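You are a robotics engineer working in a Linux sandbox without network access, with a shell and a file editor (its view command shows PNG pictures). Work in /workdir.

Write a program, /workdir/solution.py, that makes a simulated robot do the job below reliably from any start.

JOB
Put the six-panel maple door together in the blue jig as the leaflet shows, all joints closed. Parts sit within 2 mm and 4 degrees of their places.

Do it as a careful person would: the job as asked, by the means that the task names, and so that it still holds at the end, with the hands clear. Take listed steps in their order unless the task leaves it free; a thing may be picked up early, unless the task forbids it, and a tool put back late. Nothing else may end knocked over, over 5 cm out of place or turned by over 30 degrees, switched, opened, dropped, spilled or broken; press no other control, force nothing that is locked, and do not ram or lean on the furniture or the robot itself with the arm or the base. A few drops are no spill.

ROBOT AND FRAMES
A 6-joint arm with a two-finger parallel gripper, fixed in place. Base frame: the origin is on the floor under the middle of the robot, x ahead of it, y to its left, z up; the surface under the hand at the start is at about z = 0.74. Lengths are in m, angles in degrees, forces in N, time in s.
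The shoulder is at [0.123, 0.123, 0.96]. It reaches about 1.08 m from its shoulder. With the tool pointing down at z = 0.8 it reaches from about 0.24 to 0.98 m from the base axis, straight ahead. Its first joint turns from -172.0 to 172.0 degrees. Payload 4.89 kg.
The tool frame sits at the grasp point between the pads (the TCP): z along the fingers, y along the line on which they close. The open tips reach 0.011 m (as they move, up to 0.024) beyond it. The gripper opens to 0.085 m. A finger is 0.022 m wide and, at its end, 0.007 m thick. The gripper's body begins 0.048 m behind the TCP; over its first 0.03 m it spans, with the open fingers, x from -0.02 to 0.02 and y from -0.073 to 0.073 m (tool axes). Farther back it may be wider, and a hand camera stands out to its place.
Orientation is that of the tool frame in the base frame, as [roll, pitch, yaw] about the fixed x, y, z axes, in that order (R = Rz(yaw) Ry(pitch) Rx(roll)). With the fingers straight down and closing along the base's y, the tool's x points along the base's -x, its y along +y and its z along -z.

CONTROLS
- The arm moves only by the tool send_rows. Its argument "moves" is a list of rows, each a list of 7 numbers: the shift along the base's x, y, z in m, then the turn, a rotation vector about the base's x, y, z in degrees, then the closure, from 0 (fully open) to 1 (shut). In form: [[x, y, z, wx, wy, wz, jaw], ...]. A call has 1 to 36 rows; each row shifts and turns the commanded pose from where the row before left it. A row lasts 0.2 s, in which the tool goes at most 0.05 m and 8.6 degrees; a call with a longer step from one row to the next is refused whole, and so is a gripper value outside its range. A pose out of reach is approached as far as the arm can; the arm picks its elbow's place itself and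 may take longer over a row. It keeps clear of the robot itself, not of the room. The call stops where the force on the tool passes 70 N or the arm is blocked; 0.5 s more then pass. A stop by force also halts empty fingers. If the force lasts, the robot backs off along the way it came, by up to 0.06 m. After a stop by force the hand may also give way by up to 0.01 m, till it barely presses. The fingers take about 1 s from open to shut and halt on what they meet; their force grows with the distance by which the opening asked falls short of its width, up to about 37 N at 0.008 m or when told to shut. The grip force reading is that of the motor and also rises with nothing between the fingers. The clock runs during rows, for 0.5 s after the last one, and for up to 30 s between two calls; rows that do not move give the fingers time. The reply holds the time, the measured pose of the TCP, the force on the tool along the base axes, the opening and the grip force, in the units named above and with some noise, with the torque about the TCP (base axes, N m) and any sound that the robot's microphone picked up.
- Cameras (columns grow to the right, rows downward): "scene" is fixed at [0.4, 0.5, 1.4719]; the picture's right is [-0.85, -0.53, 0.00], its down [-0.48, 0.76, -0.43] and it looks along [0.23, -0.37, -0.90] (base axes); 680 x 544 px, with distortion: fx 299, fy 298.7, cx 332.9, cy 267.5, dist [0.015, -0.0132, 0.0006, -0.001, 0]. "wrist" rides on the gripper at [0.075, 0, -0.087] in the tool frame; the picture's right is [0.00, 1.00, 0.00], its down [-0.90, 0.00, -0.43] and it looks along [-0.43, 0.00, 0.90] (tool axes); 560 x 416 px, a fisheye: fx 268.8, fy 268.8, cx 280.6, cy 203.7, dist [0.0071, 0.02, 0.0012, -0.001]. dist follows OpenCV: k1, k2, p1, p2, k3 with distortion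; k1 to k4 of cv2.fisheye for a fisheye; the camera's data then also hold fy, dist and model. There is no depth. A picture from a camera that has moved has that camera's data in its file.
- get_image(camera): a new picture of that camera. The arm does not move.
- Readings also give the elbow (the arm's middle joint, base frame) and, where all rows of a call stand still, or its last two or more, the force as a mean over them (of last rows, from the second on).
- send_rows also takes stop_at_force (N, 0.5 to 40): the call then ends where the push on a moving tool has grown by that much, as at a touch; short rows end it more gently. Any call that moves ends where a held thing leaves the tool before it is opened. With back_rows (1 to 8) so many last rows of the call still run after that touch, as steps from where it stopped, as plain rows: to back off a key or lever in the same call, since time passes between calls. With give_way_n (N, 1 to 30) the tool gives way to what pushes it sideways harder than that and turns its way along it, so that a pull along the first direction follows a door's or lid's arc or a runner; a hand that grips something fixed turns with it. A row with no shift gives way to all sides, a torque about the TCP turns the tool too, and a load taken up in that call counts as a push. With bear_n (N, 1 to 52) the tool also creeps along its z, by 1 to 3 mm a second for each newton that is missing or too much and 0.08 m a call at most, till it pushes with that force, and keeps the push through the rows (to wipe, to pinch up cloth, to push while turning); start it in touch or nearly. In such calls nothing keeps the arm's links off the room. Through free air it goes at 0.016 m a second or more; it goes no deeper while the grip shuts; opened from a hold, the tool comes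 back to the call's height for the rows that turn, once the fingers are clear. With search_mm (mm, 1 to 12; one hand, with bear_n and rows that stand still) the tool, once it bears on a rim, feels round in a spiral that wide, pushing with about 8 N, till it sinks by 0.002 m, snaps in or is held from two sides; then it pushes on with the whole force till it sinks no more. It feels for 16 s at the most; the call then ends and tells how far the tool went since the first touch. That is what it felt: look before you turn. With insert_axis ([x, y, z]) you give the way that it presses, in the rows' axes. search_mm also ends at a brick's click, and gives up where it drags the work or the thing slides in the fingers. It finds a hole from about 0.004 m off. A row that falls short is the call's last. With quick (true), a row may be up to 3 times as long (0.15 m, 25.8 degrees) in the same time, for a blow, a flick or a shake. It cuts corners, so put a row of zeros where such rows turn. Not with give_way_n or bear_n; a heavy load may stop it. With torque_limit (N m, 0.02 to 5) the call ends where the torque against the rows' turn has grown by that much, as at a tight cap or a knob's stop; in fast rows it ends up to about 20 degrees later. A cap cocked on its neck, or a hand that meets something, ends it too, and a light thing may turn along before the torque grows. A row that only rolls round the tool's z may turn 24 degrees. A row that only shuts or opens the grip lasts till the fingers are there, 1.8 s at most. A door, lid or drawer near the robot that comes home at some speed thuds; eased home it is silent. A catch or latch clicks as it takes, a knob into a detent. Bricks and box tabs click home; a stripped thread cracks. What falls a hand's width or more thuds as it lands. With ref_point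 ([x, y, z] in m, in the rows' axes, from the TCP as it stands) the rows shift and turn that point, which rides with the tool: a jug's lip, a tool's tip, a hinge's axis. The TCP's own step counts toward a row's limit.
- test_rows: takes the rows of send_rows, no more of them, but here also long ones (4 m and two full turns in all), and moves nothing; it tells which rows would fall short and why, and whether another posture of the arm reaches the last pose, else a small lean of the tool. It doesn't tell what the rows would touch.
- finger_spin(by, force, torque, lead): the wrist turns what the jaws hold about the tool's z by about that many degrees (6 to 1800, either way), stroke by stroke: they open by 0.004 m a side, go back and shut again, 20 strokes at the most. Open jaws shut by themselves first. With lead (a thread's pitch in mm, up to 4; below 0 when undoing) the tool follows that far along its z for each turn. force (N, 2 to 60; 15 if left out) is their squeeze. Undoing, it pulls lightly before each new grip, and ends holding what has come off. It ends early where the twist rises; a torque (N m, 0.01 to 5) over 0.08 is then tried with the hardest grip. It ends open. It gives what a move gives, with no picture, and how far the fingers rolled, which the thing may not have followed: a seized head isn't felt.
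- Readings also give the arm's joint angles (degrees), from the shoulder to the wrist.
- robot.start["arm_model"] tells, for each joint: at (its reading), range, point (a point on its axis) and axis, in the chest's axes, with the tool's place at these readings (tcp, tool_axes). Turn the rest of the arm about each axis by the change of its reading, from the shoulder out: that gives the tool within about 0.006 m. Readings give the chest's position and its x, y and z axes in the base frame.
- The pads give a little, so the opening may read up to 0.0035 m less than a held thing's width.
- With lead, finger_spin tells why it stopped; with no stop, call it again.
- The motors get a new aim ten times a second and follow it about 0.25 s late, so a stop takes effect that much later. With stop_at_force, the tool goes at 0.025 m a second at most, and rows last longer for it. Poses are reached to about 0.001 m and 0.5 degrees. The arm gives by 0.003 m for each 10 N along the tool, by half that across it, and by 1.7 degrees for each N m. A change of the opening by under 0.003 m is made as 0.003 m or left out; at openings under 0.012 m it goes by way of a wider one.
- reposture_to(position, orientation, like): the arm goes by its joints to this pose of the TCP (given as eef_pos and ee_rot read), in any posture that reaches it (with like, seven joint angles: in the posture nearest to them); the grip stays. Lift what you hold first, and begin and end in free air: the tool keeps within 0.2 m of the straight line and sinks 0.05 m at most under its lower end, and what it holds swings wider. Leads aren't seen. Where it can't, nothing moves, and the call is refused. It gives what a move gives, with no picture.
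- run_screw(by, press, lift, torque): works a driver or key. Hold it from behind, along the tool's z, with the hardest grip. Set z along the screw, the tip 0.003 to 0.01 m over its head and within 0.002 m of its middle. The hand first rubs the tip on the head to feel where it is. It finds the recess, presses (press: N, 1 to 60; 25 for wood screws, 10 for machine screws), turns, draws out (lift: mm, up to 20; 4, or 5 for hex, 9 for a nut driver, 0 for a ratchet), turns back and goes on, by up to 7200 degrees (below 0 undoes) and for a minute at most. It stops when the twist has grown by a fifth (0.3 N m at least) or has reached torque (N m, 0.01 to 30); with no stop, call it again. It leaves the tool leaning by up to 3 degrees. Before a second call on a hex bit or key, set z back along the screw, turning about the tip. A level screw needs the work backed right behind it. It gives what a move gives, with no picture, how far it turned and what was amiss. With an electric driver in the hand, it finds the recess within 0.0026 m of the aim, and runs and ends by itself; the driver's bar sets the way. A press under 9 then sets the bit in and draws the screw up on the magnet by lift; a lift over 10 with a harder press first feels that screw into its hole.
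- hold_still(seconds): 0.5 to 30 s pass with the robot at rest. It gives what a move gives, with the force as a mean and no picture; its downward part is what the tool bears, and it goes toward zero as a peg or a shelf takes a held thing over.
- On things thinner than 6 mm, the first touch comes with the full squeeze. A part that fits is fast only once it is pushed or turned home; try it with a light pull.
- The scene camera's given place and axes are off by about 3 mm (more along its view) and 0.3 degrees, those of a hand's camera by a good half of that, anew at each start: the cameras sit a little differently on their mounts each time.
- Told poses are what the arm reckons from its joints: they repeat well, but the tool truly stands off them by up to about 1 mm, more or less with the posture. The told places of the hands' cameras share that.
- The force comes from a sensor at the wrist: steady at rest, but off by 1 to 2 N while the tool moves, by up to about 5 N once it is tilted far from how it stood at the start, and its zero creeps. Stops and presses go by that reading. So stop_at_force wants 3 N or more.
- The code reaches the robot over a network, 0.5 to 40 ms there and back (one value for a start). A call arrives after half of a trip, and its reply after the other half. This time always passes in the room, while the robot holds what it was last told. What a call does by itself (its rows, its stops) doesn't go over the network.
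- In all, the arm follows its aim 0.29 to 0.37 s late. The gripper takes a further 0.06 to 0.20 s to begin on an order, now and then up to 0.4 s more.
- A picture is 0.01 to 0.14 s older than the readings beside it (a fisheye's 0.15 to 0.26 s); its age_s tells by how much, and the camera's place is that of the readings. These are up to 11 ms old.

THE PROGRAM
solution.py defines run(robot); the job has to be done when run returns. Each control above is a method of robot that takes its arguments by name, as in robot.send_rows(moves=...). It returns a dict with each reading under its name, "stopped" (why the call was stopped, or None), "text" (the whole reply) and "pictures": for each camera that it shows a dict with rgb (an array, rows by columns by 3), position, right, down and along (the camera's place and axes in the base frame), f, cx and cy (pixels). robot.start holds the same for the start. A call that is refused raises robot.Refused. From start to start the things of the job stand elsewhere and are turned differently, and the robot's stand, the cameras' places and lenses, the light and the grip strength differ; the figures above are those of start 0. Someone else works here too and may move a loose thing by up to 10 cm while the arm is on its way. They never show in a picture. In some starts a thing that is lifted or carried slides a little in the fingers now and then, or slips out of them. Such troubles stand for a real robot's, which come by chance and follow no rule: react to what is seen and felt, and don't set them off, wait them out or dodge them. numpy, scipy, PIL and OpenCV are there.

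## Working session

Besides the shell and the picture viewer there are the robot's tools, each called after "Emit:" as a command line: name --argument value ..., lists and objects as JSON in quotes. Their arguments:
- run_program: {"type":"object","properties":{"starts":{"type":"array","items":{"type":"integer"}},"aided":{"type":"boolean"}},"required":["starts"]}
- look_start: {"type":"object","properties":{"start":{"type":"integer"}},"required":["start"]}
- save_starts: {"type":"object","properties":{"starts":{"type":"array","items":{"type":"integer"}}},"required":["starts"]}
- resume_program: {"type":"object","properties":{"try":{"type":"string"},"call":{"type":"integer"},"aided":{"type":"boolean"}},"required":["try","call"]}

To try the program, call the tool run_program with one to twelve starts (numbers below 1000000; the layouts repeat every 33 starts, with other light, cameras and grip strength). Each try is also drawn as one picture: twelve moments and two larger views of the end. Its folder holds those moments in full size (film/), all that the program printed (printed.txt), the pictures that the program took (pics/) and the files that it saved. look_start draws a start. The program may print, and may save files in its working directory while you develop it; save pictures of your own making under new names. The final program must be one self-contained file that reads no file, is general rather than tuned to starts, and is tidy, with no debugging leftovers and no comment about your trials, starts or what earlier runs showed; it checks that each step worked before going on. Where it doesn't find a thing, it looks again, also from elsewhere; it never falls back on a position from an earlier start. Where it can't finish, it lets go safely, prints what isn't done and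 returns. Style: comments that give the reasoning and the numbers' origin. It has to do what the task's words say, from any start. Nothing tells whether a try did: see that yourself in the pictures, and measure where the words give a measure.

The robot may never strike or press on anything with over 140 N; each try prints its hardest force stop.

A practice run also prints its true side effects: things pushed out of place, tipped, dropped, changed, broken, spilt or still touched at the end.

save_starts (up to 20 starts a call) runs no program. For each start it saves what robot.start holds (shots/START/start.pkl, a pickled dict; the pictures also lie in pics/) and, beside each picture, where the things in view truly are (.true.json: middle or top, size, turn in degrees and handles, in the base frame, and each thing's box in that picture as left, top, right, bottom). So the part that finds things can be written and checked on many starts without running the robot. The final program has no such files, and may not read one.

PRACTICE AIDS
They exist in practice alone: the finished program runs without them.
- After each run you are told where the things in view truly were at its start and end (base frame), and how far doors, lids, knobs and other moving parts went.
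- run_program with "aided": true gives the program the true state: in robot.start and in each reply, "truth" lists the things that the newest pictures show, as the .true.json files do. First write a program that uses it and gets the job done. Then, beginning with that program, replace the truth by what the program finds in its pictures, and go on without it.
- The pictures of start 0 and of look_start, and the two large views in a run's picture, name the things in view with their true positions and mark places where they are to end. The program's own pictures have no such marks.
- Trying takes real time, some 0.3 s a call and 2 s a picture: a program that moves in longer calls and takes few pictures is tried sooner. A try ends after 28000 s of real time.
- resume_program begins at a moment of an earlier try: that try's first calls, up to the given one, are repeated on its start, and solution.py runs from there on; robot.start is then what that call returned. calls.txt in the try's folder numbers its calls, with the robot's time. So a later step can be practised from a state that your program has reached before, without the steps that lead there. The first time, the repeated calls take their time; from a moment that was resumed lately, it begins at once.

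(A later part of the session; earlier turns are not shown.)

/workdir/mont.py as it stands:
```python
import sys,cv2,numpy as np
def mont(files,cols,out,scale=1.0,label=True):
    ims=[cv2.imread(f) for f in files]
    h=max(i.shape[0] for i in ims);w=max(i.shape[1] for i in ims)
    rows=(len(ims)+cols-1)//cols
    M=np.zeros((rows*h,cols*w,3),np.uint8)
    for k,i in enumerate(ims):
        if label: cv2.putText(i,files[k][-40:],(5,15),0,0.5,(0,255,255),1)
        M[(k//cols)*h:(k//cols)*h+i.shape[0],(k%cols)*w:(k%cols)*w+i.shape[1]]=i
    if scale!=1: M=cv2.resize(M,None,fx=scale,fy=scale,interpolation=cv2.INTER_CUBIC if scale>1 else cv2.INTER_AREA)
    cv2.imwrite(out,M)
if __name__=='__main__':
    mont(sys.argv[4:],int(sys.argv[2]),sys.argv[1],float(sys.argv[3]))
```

Emit:
run_program --starts '[0]' --aided true

```text
start 0: the program ran to its end; ended at 43 s after 38 calls; force stops 0; side effects: none; picture: runs/003_start0/film.png
truly, at the start (base frame, m): maple stile middle [0.65, 0.19, 0.762], turned -87.0 degrees; maple stile middle [0.52, 0.194, 0.762], turned -92.0 degrees; end rail middle [0.508, 0.56, 0.749], turned 3.0 degrees; middle rail middle [0.626, 0.596, 0.749], turned 2.0 degrees; middle rail middle [0.702, 0.578, 0.749], turned 0.0 degrees; end rail middle [0.774, 0.563, 0.749], turned -2.0 degrees; door panel middle [0.533, -0.215, 0.79], turned -90.0 degrees; door panel middle [0.573, -0.215, 0.79], turned -90.0 degrees; door panel middle [0.613, -0.215, 0.79], turned -90.0 degrees; door panel middle [0.653, -0.216, 0.79], turned -90.0 degrees; door panel middle [0.693, -0.216, 0.79], turned -90.0 degrees; door panel middle [0.733, -0.216, 0.79], turned -90.0 degrees; maple muntin middle [0.937, -0.146, 0.755],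 turned -32.0 degrees; maple muntin middle [0.589, -0.344, 0.755], turned 2.0 degrees; maple muntin middle [0.761, -0.356, 0.755], turned 37.0 degrees; panel holder middle [0.633, -0.216, 0.752], turned -90.0 degrees
truly, at the end (base frame, m): maple stile middle [0.65, 0.19, 0.762], turned -87.0 degrees; maple stile middle [0.52, 0.194, 0.762], turned -92.0 degrees; end rail middle [0.508, 0.56, 0.749], turned 3.0 degrees; middle rail middle [0.626, 0.596, 0.749], turned 2.0 degrees; middle rail middle [0.702, 0.578, 0.749], turned 0.0 degrees; end rail middle [0.774, 0.563, 0.749], turned -2.0 degrees; door panel middle [0.533, -0.215, 0.79], turned -90.0 degrees; door panel middle [0.573, -0.215, 0.79], turned -90.0 degrees; door panel middle [0.613, -0.215, 0.79], turned -90.0 degrees; door panel middle [0.653, -0.216, 0.79], turned -90.0 degrees; door panel middle [0.693, -0.216, 0.79], turned -90.0 degrees; door panel middle [0.733, -0.216, 0.79], turned -90.0 degrees; maple muntin middle [0.937, -0.146, 0.755], turned -32.0 degrees; maple muntin middle [0.589, -0.344, 0.755], turned 2.0 degrees; maple muntin middle [0.761, -0.356, 0.755], turned 37.0 degrees; panel holder middle [0.633, -0.216, 0.752], turned -90.0 degrees
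s(['stopped', 'text', 'taken', 'truth', 'pictures'])
move [0.66 0.55 1.1 ] [0.6596, 0.5496, 1.0994] [-180.0, 0.0, 180.0] [33.0, 50.0, 0.0, 24.0, 74.0, 90.0, 33.0] None []
move [0.7348 0.5    1.0469] [0.7348, 0.5005, 1.0468] [-179.9, 47.8, -180.0] [34.3, 37.4, 0.0, 76.0, 155.6, 114.8, 24.7] None []
move [0.7945 0.42   1.0096] [0.7947, 0.4194, 1.0089] [-179.7, 53.9, -179.8] [26.6, 40.4, 0.0, 81.9, 173.0, 111.4, 16.4] None []
move [0.7945 0.58   1.0096] [0.7943, 0.5802, 1.0093] [-180.0, 54.1, -180.0] [37.4, 54.0, 0.0, 55.8, 157.5, 119.5, 24.2] None []
move [0.66 0.5  1.  ] [0.6604, 0.4996, 1.0] [-179.9, 0.0, -179.9] [29.9, 41.1, 0.0, 54.5, 95.5, 90.1, 29.8] None []
move [0.56 0.56 0.8 ] [0.5597, 0.56, 0.7993] [-179.9, 0.0, -179.9] [38.0, 46.5, 0.0, 76.0, 122.5, 90.1, 37.9] None []
move [0.7  0.56 0.8 ] [0.7002, 0.56, 0.8] [-179.9, 0.0, -179.9] [32.1, 60.4, 0.0, 48.6, 109.0, 90.1, 32.0] None []
move [0.7  0.56 0.85] [0.7, 0.5597, 0.8497] [-179.9, 0.0, -179.9] [32.1, 57.7, 0.0, 46.3, 104.0, 90.1, 32.0] None []
move [0.69 0.38 0.82] [0.6898, 0.3796, 0.8198] [-179.9, 0.0, -179.9] [20.6, 43.2, 0.0, 78.9, 122.1, 90.1, 20.5] None []
move [0.69 0.26 0.82] [0.6899, 0.2603, 0.8202] [-179.9, 0.0, -179.9] [11.1, 37.0, 0.0, 90.2, 127.3, 90.1, 11.1] None []
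move [0.69 0.12 0.82] [0.6896, 0.1197, 0.8199] [-179.9, 0.0, -179.9] [-1.3, 32.7, 0.0, 98.0, 130.7, 90.1, -1.4] None []
move [0.69 0.   0.82] [0.6898, -0.0, 0.8198] [-179.9, 0.0, -179.9] [-12.3, 31.5, 0.0, 100.1, 131.7, 90.1, -12.3] None []
move [0.8  0.   0.82] [0.8003, 0.0004, 0.8201] [-179.9, 0.0, -179.9] [-10.4, 43.7, 0.0, 77.8, 121.5, 90.1, -10.5] None []
move [0.78 0.36 0.82] [0.7798, 0.3603, 0.82] [-179.9, 0.0, -179.9] [17.0, 52.1, 0.0, 61.7, 113.8, 90.1, 16.9] None []
move [0.7  0.1  0.95] [0.7003, 0.0995, 0.9491] [-179.9, 0.0, -179.9] [-3.0, 24.2, 0.0, 89.3, 113.6, 90.1, -3.1] None []
move [ 0.6  -0.21  0.95] [0.5998, -0.21, 0.9496] [-179.9, 0.0, -179.9] [-34.6, 15.6, 0.0, 101.4, 117.1, 90.1, -34.7] None []
move [ 0.6  -0.21  0.87] [0.6004, -0.2101, 0.8694] [-179.9, 0.0, -179.9] [-34.6, 21.6, 0.0, 106.8, 128.5, 90.1, -34.7] None []
move [ 0.76  -0.356  0.87 ] [0.7602, -0.3557, 0.8688] [-179.9, 0.0, -179.9] [-36.7, 46.5, 0.0, 64.7, 111.2, 90.1, -36.8] None []
move [ 0.78  -0.356  0.8  ] [0.7807, -0.3552, 0.7995] [-179.9, 0.0, -179.9] [-35.8, 53.2, 0.0, 63.1, 116.3, 90.1, -35.9] None []
move [ 0.78  -0.356  0.95 ] [0.7804, -0.3548, 0.9496] [-179.9, 0.0, -179.9] [-35.8, 45.9, 0.0, 53.6, 99.6, 90.1, -35.9] None []
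```

```bash
cd /workdir; ls runs/003_start0 runs/003_start0/*/ | head -100; head -c 5000 runs/003_start0/printed.txt; cat runs/003_start0/calls.txt | head -20
```

```text
runs/003_start0:
calls.txt
film
film.png
pics
printed.txt
solution.py

runs/003_start0/film/:
00_0s.png
01_7s.png
02_7s.png
03_12s.png
04_18s.png
05_25s.png
06_25s.png
07_31s.png
08_36s.png
09_43s.png
10_43s.png
11_43s.png

runs/003_start0/pics/:
000_scene.json
000_scene.png
000_wrist.json
000_wrist.png
002_wrist.json
002_wrist.png
004_wrist.json
004_wrist.png
007_wrist.json
007_wrist.png
009_wrist.json
009_wrist.png
011_wrist.json
011_wrist.png
014_wrist.json
014_wrist.png
017_wrist.json
017_wrist.png
020_wrist.json
020_wrist.png
023_wrist.json
023_wrist.png
025_wrist.json
025_wrist.png
028_wrist.json
028_wrist.png
030_wrist.json
030_wrist.png
032_wrist.json
032_wrist.png
035_wrist.json
035_wrist.png
040_wrist.json
040_wrist.png
043_wrist.json
043_wrist.png
[{'name': 'maple stile', 'centre': [0.65, 0.19, 0.762], 'size': [0.48, 0.019, 0.045], 'yaw': -87.0, 'tilt': 0, 'foot_top_z': [0.74, 0.785]}, {'name': 'maple stile', 'centre': [0.52, 0.194, 0.762], 'size': [0.48, 0.019, 0.045], 'yaw': -92.0, 'tilt': 180, 'foot_top_z': [0.74, 0.785]}, {'name': 'end rail', 'centre': [0.508, 0.56, 0.749], 'size': [0.045, 0.019, 0.208], 'yaw': 3.0, 'tilt': 90, 'foot_top_z': [0.74, 0.759]}, {'name': 'middle rail', 'centre': [0.626, 0.596, 0.749], 'size': [0.045, 0.019, 0.208], 'yaw': 2.0, 'tilt': 90, 'foot_top_z': [0.74, 0.759]}, {'name': 'middle rail', 'centre': [0.702, 0.578, 0.749], 'size': [0.045, 0.019, 0.208], 'yaw': 0.0, 'tilt': 90, 'foot_top_z': [0.74, 0.759]}, {'name': 'end rail', 'centre': [0.774, 0.563, 0.749], 'size': [0.045, 0.019, 0.208], 'yaw': -2.0, 'tilt': 90, 'foot_top_z': [0.74, 0.759]}, {'name': 'door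 panel', 'centre': [0.533, -0.215, 0.79], 'size': [0.119, 0.006, 0.084], 'yaw': -90.0, 'tilt': 0, 'foot_top_z': [0.748, 0.831]}, {'name': 'door panel', 'centre': [0.573, -0.215, 0.79], 'size': [0.119, 0.006, 0.084], 'yaw': -90.0, 'tilt': 0, 'foot_top_z': [0.748, 0.831]}, {'name': 'door panel', 'centre': [0.613, -0.215, 0.79], 'size': [0.119, 0.006, 0.084], 'yaw': -90.0, 'tilt': 0, 'foot_top_z': [0.748, 0.831]}, {'name': 'door panel', 'centre': [0.653, -0.216, 0.79], 'size': [0.119, 0.006, 0.084], 'yaw': -90.0, 'tilt': 0, 'foot_top_z': [0.748, 0.831]}, {'name': 'door panel', 'centre': [0.693, -0.216, 0.79], 'size': [0.119, 0.006, 0.084], 'yaw': -90.0, 'tilt': 0, 'foot_top_z': [0.748, 0.831]}, {'name': 'door panel', 'centre': [0.733, -0.216, 0.79], 'size': [0.119, 0.006, 0.084], 'yaw': -90.0, 'tilt': 0, 'foot_top_z': [0.748, 0.831]}, {'name': 'maple muntin', 'centre': [0.937, -0.146, 0.755], 'size': [0.119, 0.019, 0.03], 'yaw': -32.0, 'tilt': 0, 'foot_top_z': [0.74, 0.77]}, {'name': 'maple muntin', 'centre': [0.589, -0.344, 0.755], 'size': [0.119, 0.019, 0.03], 'yaw': 2.0, 'tilt': 0, 'foot_top_z': [0.74, 0.77]}, {'name': 'maple muntin', 'centre': [0.761, -0.356, 0.755], 'size': [0.119, 0.019, 0.03], 'yaw': 37.0, 'tilt': 0, 'foot_top_z': [0.74, 0.77]}, {'name': 'panel holder', 'centre': [0.633, -0.216, 0.752], 'size': [0.09, 0.236, 0.024], 'yaw': -90.0, 'tilt': 0, 'foot_top_z': [0.74, 0.764]}]
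move [0.6 0.  1.1] [0.6, 0.0003, 1.0998] [-180.0, 0.0, 180.0] [-14.4, 4.5, 0.0, 91.7, 96.1, 90.0, -14.3] None []
clock: 1.7
eef_pos: [0.6, 0.0003, 1.0998]
ee_rot: [-180.0, 0.0, 180.0]
ft_force: [0.5, -0.7, 0.2]
torque: [0.1, 0.05, 0.01]
gripper_width: 0.0853
finger_force: 0.0
joint angles: [-14.4, 4.5, 0.0, 91.7, 96.1, 90.0, -14.3]
elbow: [0.0939, -0.0008, 1.3839]
joints allow a turn about the tool's z of: [190.0, -160.0]
chest position: [-0.0001, 0.0001, 0.96]
chest axes: [[1.0, 0.0, 0.0], [0.0, 1.0, 0.0], [0.0, 0.0, 1.0]] dict_keys(['stopped', 'text', 'clock', 'eef_pos', 'ee_rot', 'ft_force', 'torque', 'gripper_width', 'finger_force', 'joint angles', 'elbow', "joints allow a turn about the tool's z of", 'chest position', 'chest axes', 'truth', 'pictures'])
taken dict_keys(['stopped', 'text', 'taken', 'truth', 'pictures'])
move [0.68 0.2  1.1 ] [0.6798, 0.1998, 1.0999] [-180.0, 0.0, 180.0] [6.0, 20.1, 0.0, 72.4, 92.5, 90.0, 6.0] None []
taken dict_keys(['stopped', 'text', 'taken', 'truth', 'pictures'])
move [0.66 0.55 1.1 ] [0.6596, 0.5496, 1.0994] [-180.0, 0.0, 180.0] [33.0, 50.0, 0.0, 24.0, 74.0, 90.0, 33.0] None []
move [0.7348 0.5    1.0469] [0.7348, 0.5005, 1.0468] [-179.9, 47.8, -180.0] [34.3, 37.4, 0.0, 76.0, 155.6, 114.8, 24.7] None []
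move [0.7945 0.42   1.0096] [0.7947, 0.4194, 1.0089] [-179.7, 53.9, -179.8] [26.6, 40.4, 0.0, 81.9, 173.0, 111.4, 16.4] None []
move [0.7945 0.58   1.0096] [0.7943, 0.5802, 1.0093] [-180.0, 54.1, -180.0] [37.4, 54.0, 0.0, 55.8, 157.5, 119.5, 24.2] None []
move [0.66 0.5  1.  ] [0.6604, 0.4996, 1.0] [-179.9, 0.0, -179.9] [29.9, 41.1, 0.0, 54.5, 95.5, 90.1, 29.8] None []
move [0.56 0.56 0.8 ] [0.5597, 0.56, 0.7993] [-179.9, 0.0, -179.9] [38.0, 46.5, 0.0, 76.0, 122.5, 90.1, 37.9] None []
move [0.7  0.56 0.8 ] [0.7002, 0.56, 0.8] [-179.9, 0.0, -179.9] [32.1, 60.4, 0.0, 48.6, 109.0, 90.1, 32.0] None []
move [0.7  0.56 0.85] [0.7, 0.5597, 0.8497] [-179.9, 0.0, -179.9] [32.1, 57.7, 0.0, 46.3, 104.0, 90.1, 32.0] None []
move [0.69 0.38 0.82] [0.6898, 0.3796, 0.8198] [-179.9, 0.0, -179.9] [20.6, 43.2, 0.0, 78.9, 122.1, 90.1, 20.5] None []
move [0.69 0.26 0.82] [0.6899, 0.2603, 0.8202] [-179.9, 0.0, -179.9] [11.1, 37.0, 0.0, 90.2, 127.3, 90.1, 11.1] None []
move [0.69 0.12 0.82] [0.6896, 0.1197, 0.8199] [-179.9, 0.0, -179.9] [-1.3, 32.7, 0.0, 98.0, 130.7, 90.1, -1.4] None []
move [0.69 0.   0.82] [0.6898, -0.0, 0.8198] [-179.9, 0.0, -179.9] [-12.3, 31.5, 0.0, 100.1, 131.7, 90.1, -12.3] None []
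move [0.8  0.   0.82] [0.8003, 0.0004, 0.8201] [-179.9, 0.0, -179.9] [-10.4, 43.7, 0.0, 77.8, 121.5, 90.1, -10.5] None []
move [0.78 0.36 0.82] [0.7798, 0.3603, 0.82] [-179.9, 0.0, -179.9] [17.0, 52.1, 0.0, 61.7, 113.8, 90.1, 16.9] None []
move [0.7  0.1  0.1 1.7 s send_rows
2 1.7 s get_image
3 3.9 s send_rows
4 3.9 s get_image
5 6.8 s send_rows
6 6.8 s get_image
7 8.9 s send_rows
8 8.9 s get_image
9 10.6 s send_rows
10 10.6 s get_image
11 12.3 s send_rows
12 12.3 s get_image
13 14.6 s send_rows
14 16.8 s send_rows
15 16.8 s get_image
16 18.5 s send_rows
17 18.5 s get_image
18 19.8 s send_rows
19 21.7 s send_rows
20 21.7 s get_image
```

View /workdir/runs/003_start0/film.png

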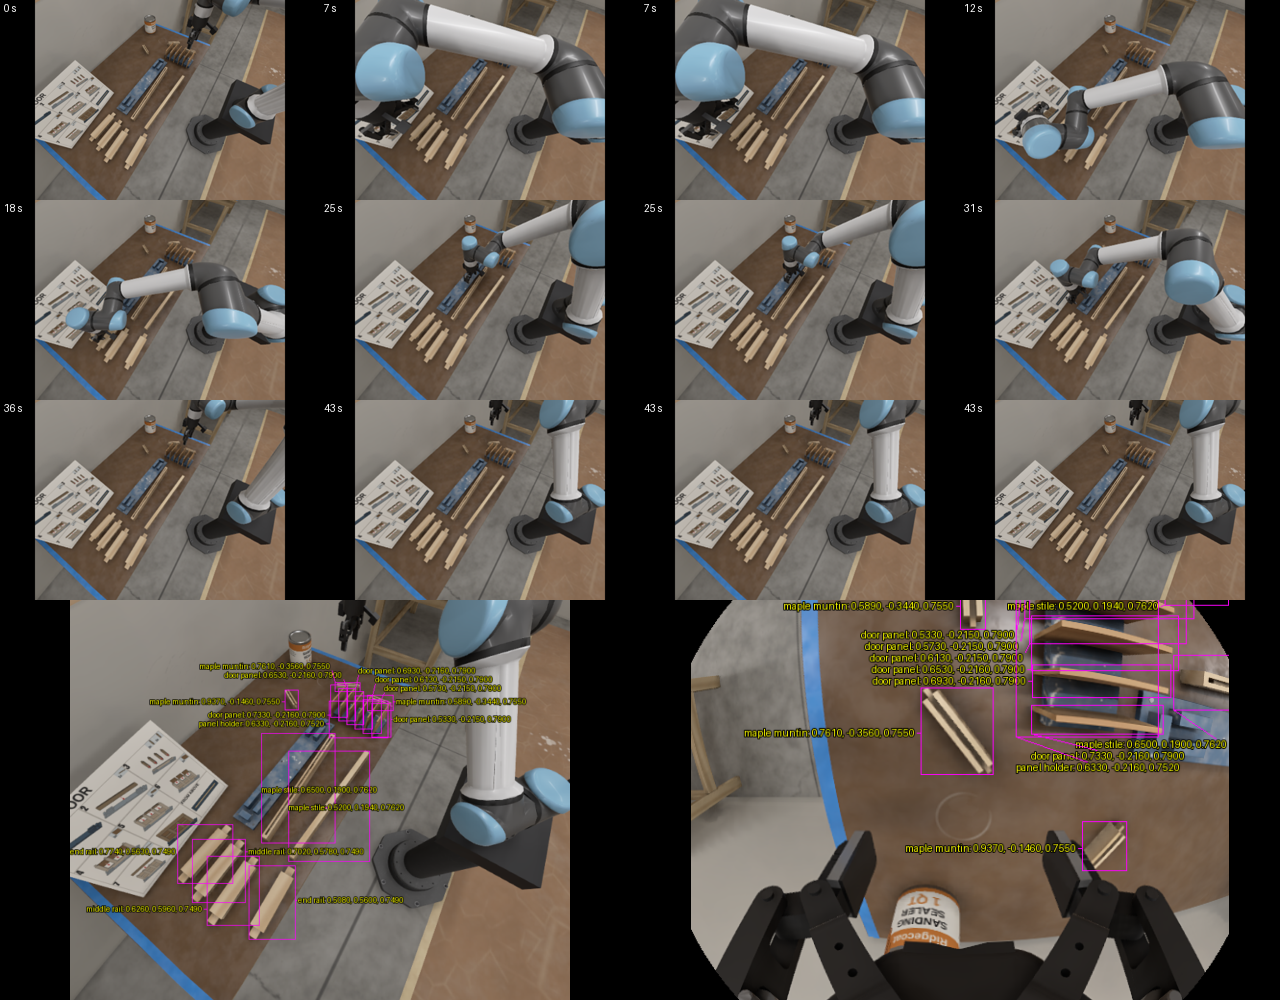

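```bash
cd /workdir; P=runs/003_start0/pics; python3 -c "
import cv2,numpy as np
ims=[cv2.resize(cv2.rotate(cv2.imread('$P/%s_wrist.png'%n),cv2.ROTATE_180),None,fx=2,fy=2,interpolation=cv2.INTER_CUBIC) for n in ('009','011','014','007')]
cv2.imwrite('view/a.png',np.vstack([np.hstack(ims[:2]),np.hstack(ims[2:])]))"
python3 mont.py view/b.png 2 1.8 $P/{017,020,023,025}_wrist.png
python3 mont.py view/c.png 2 1.8 $P/{028,030,032,035}_wrist.png
python3 mont.py view/d.png 2 1.8 $P/{040,043,002,004}_wrist.png
```

```text
(no output)
```

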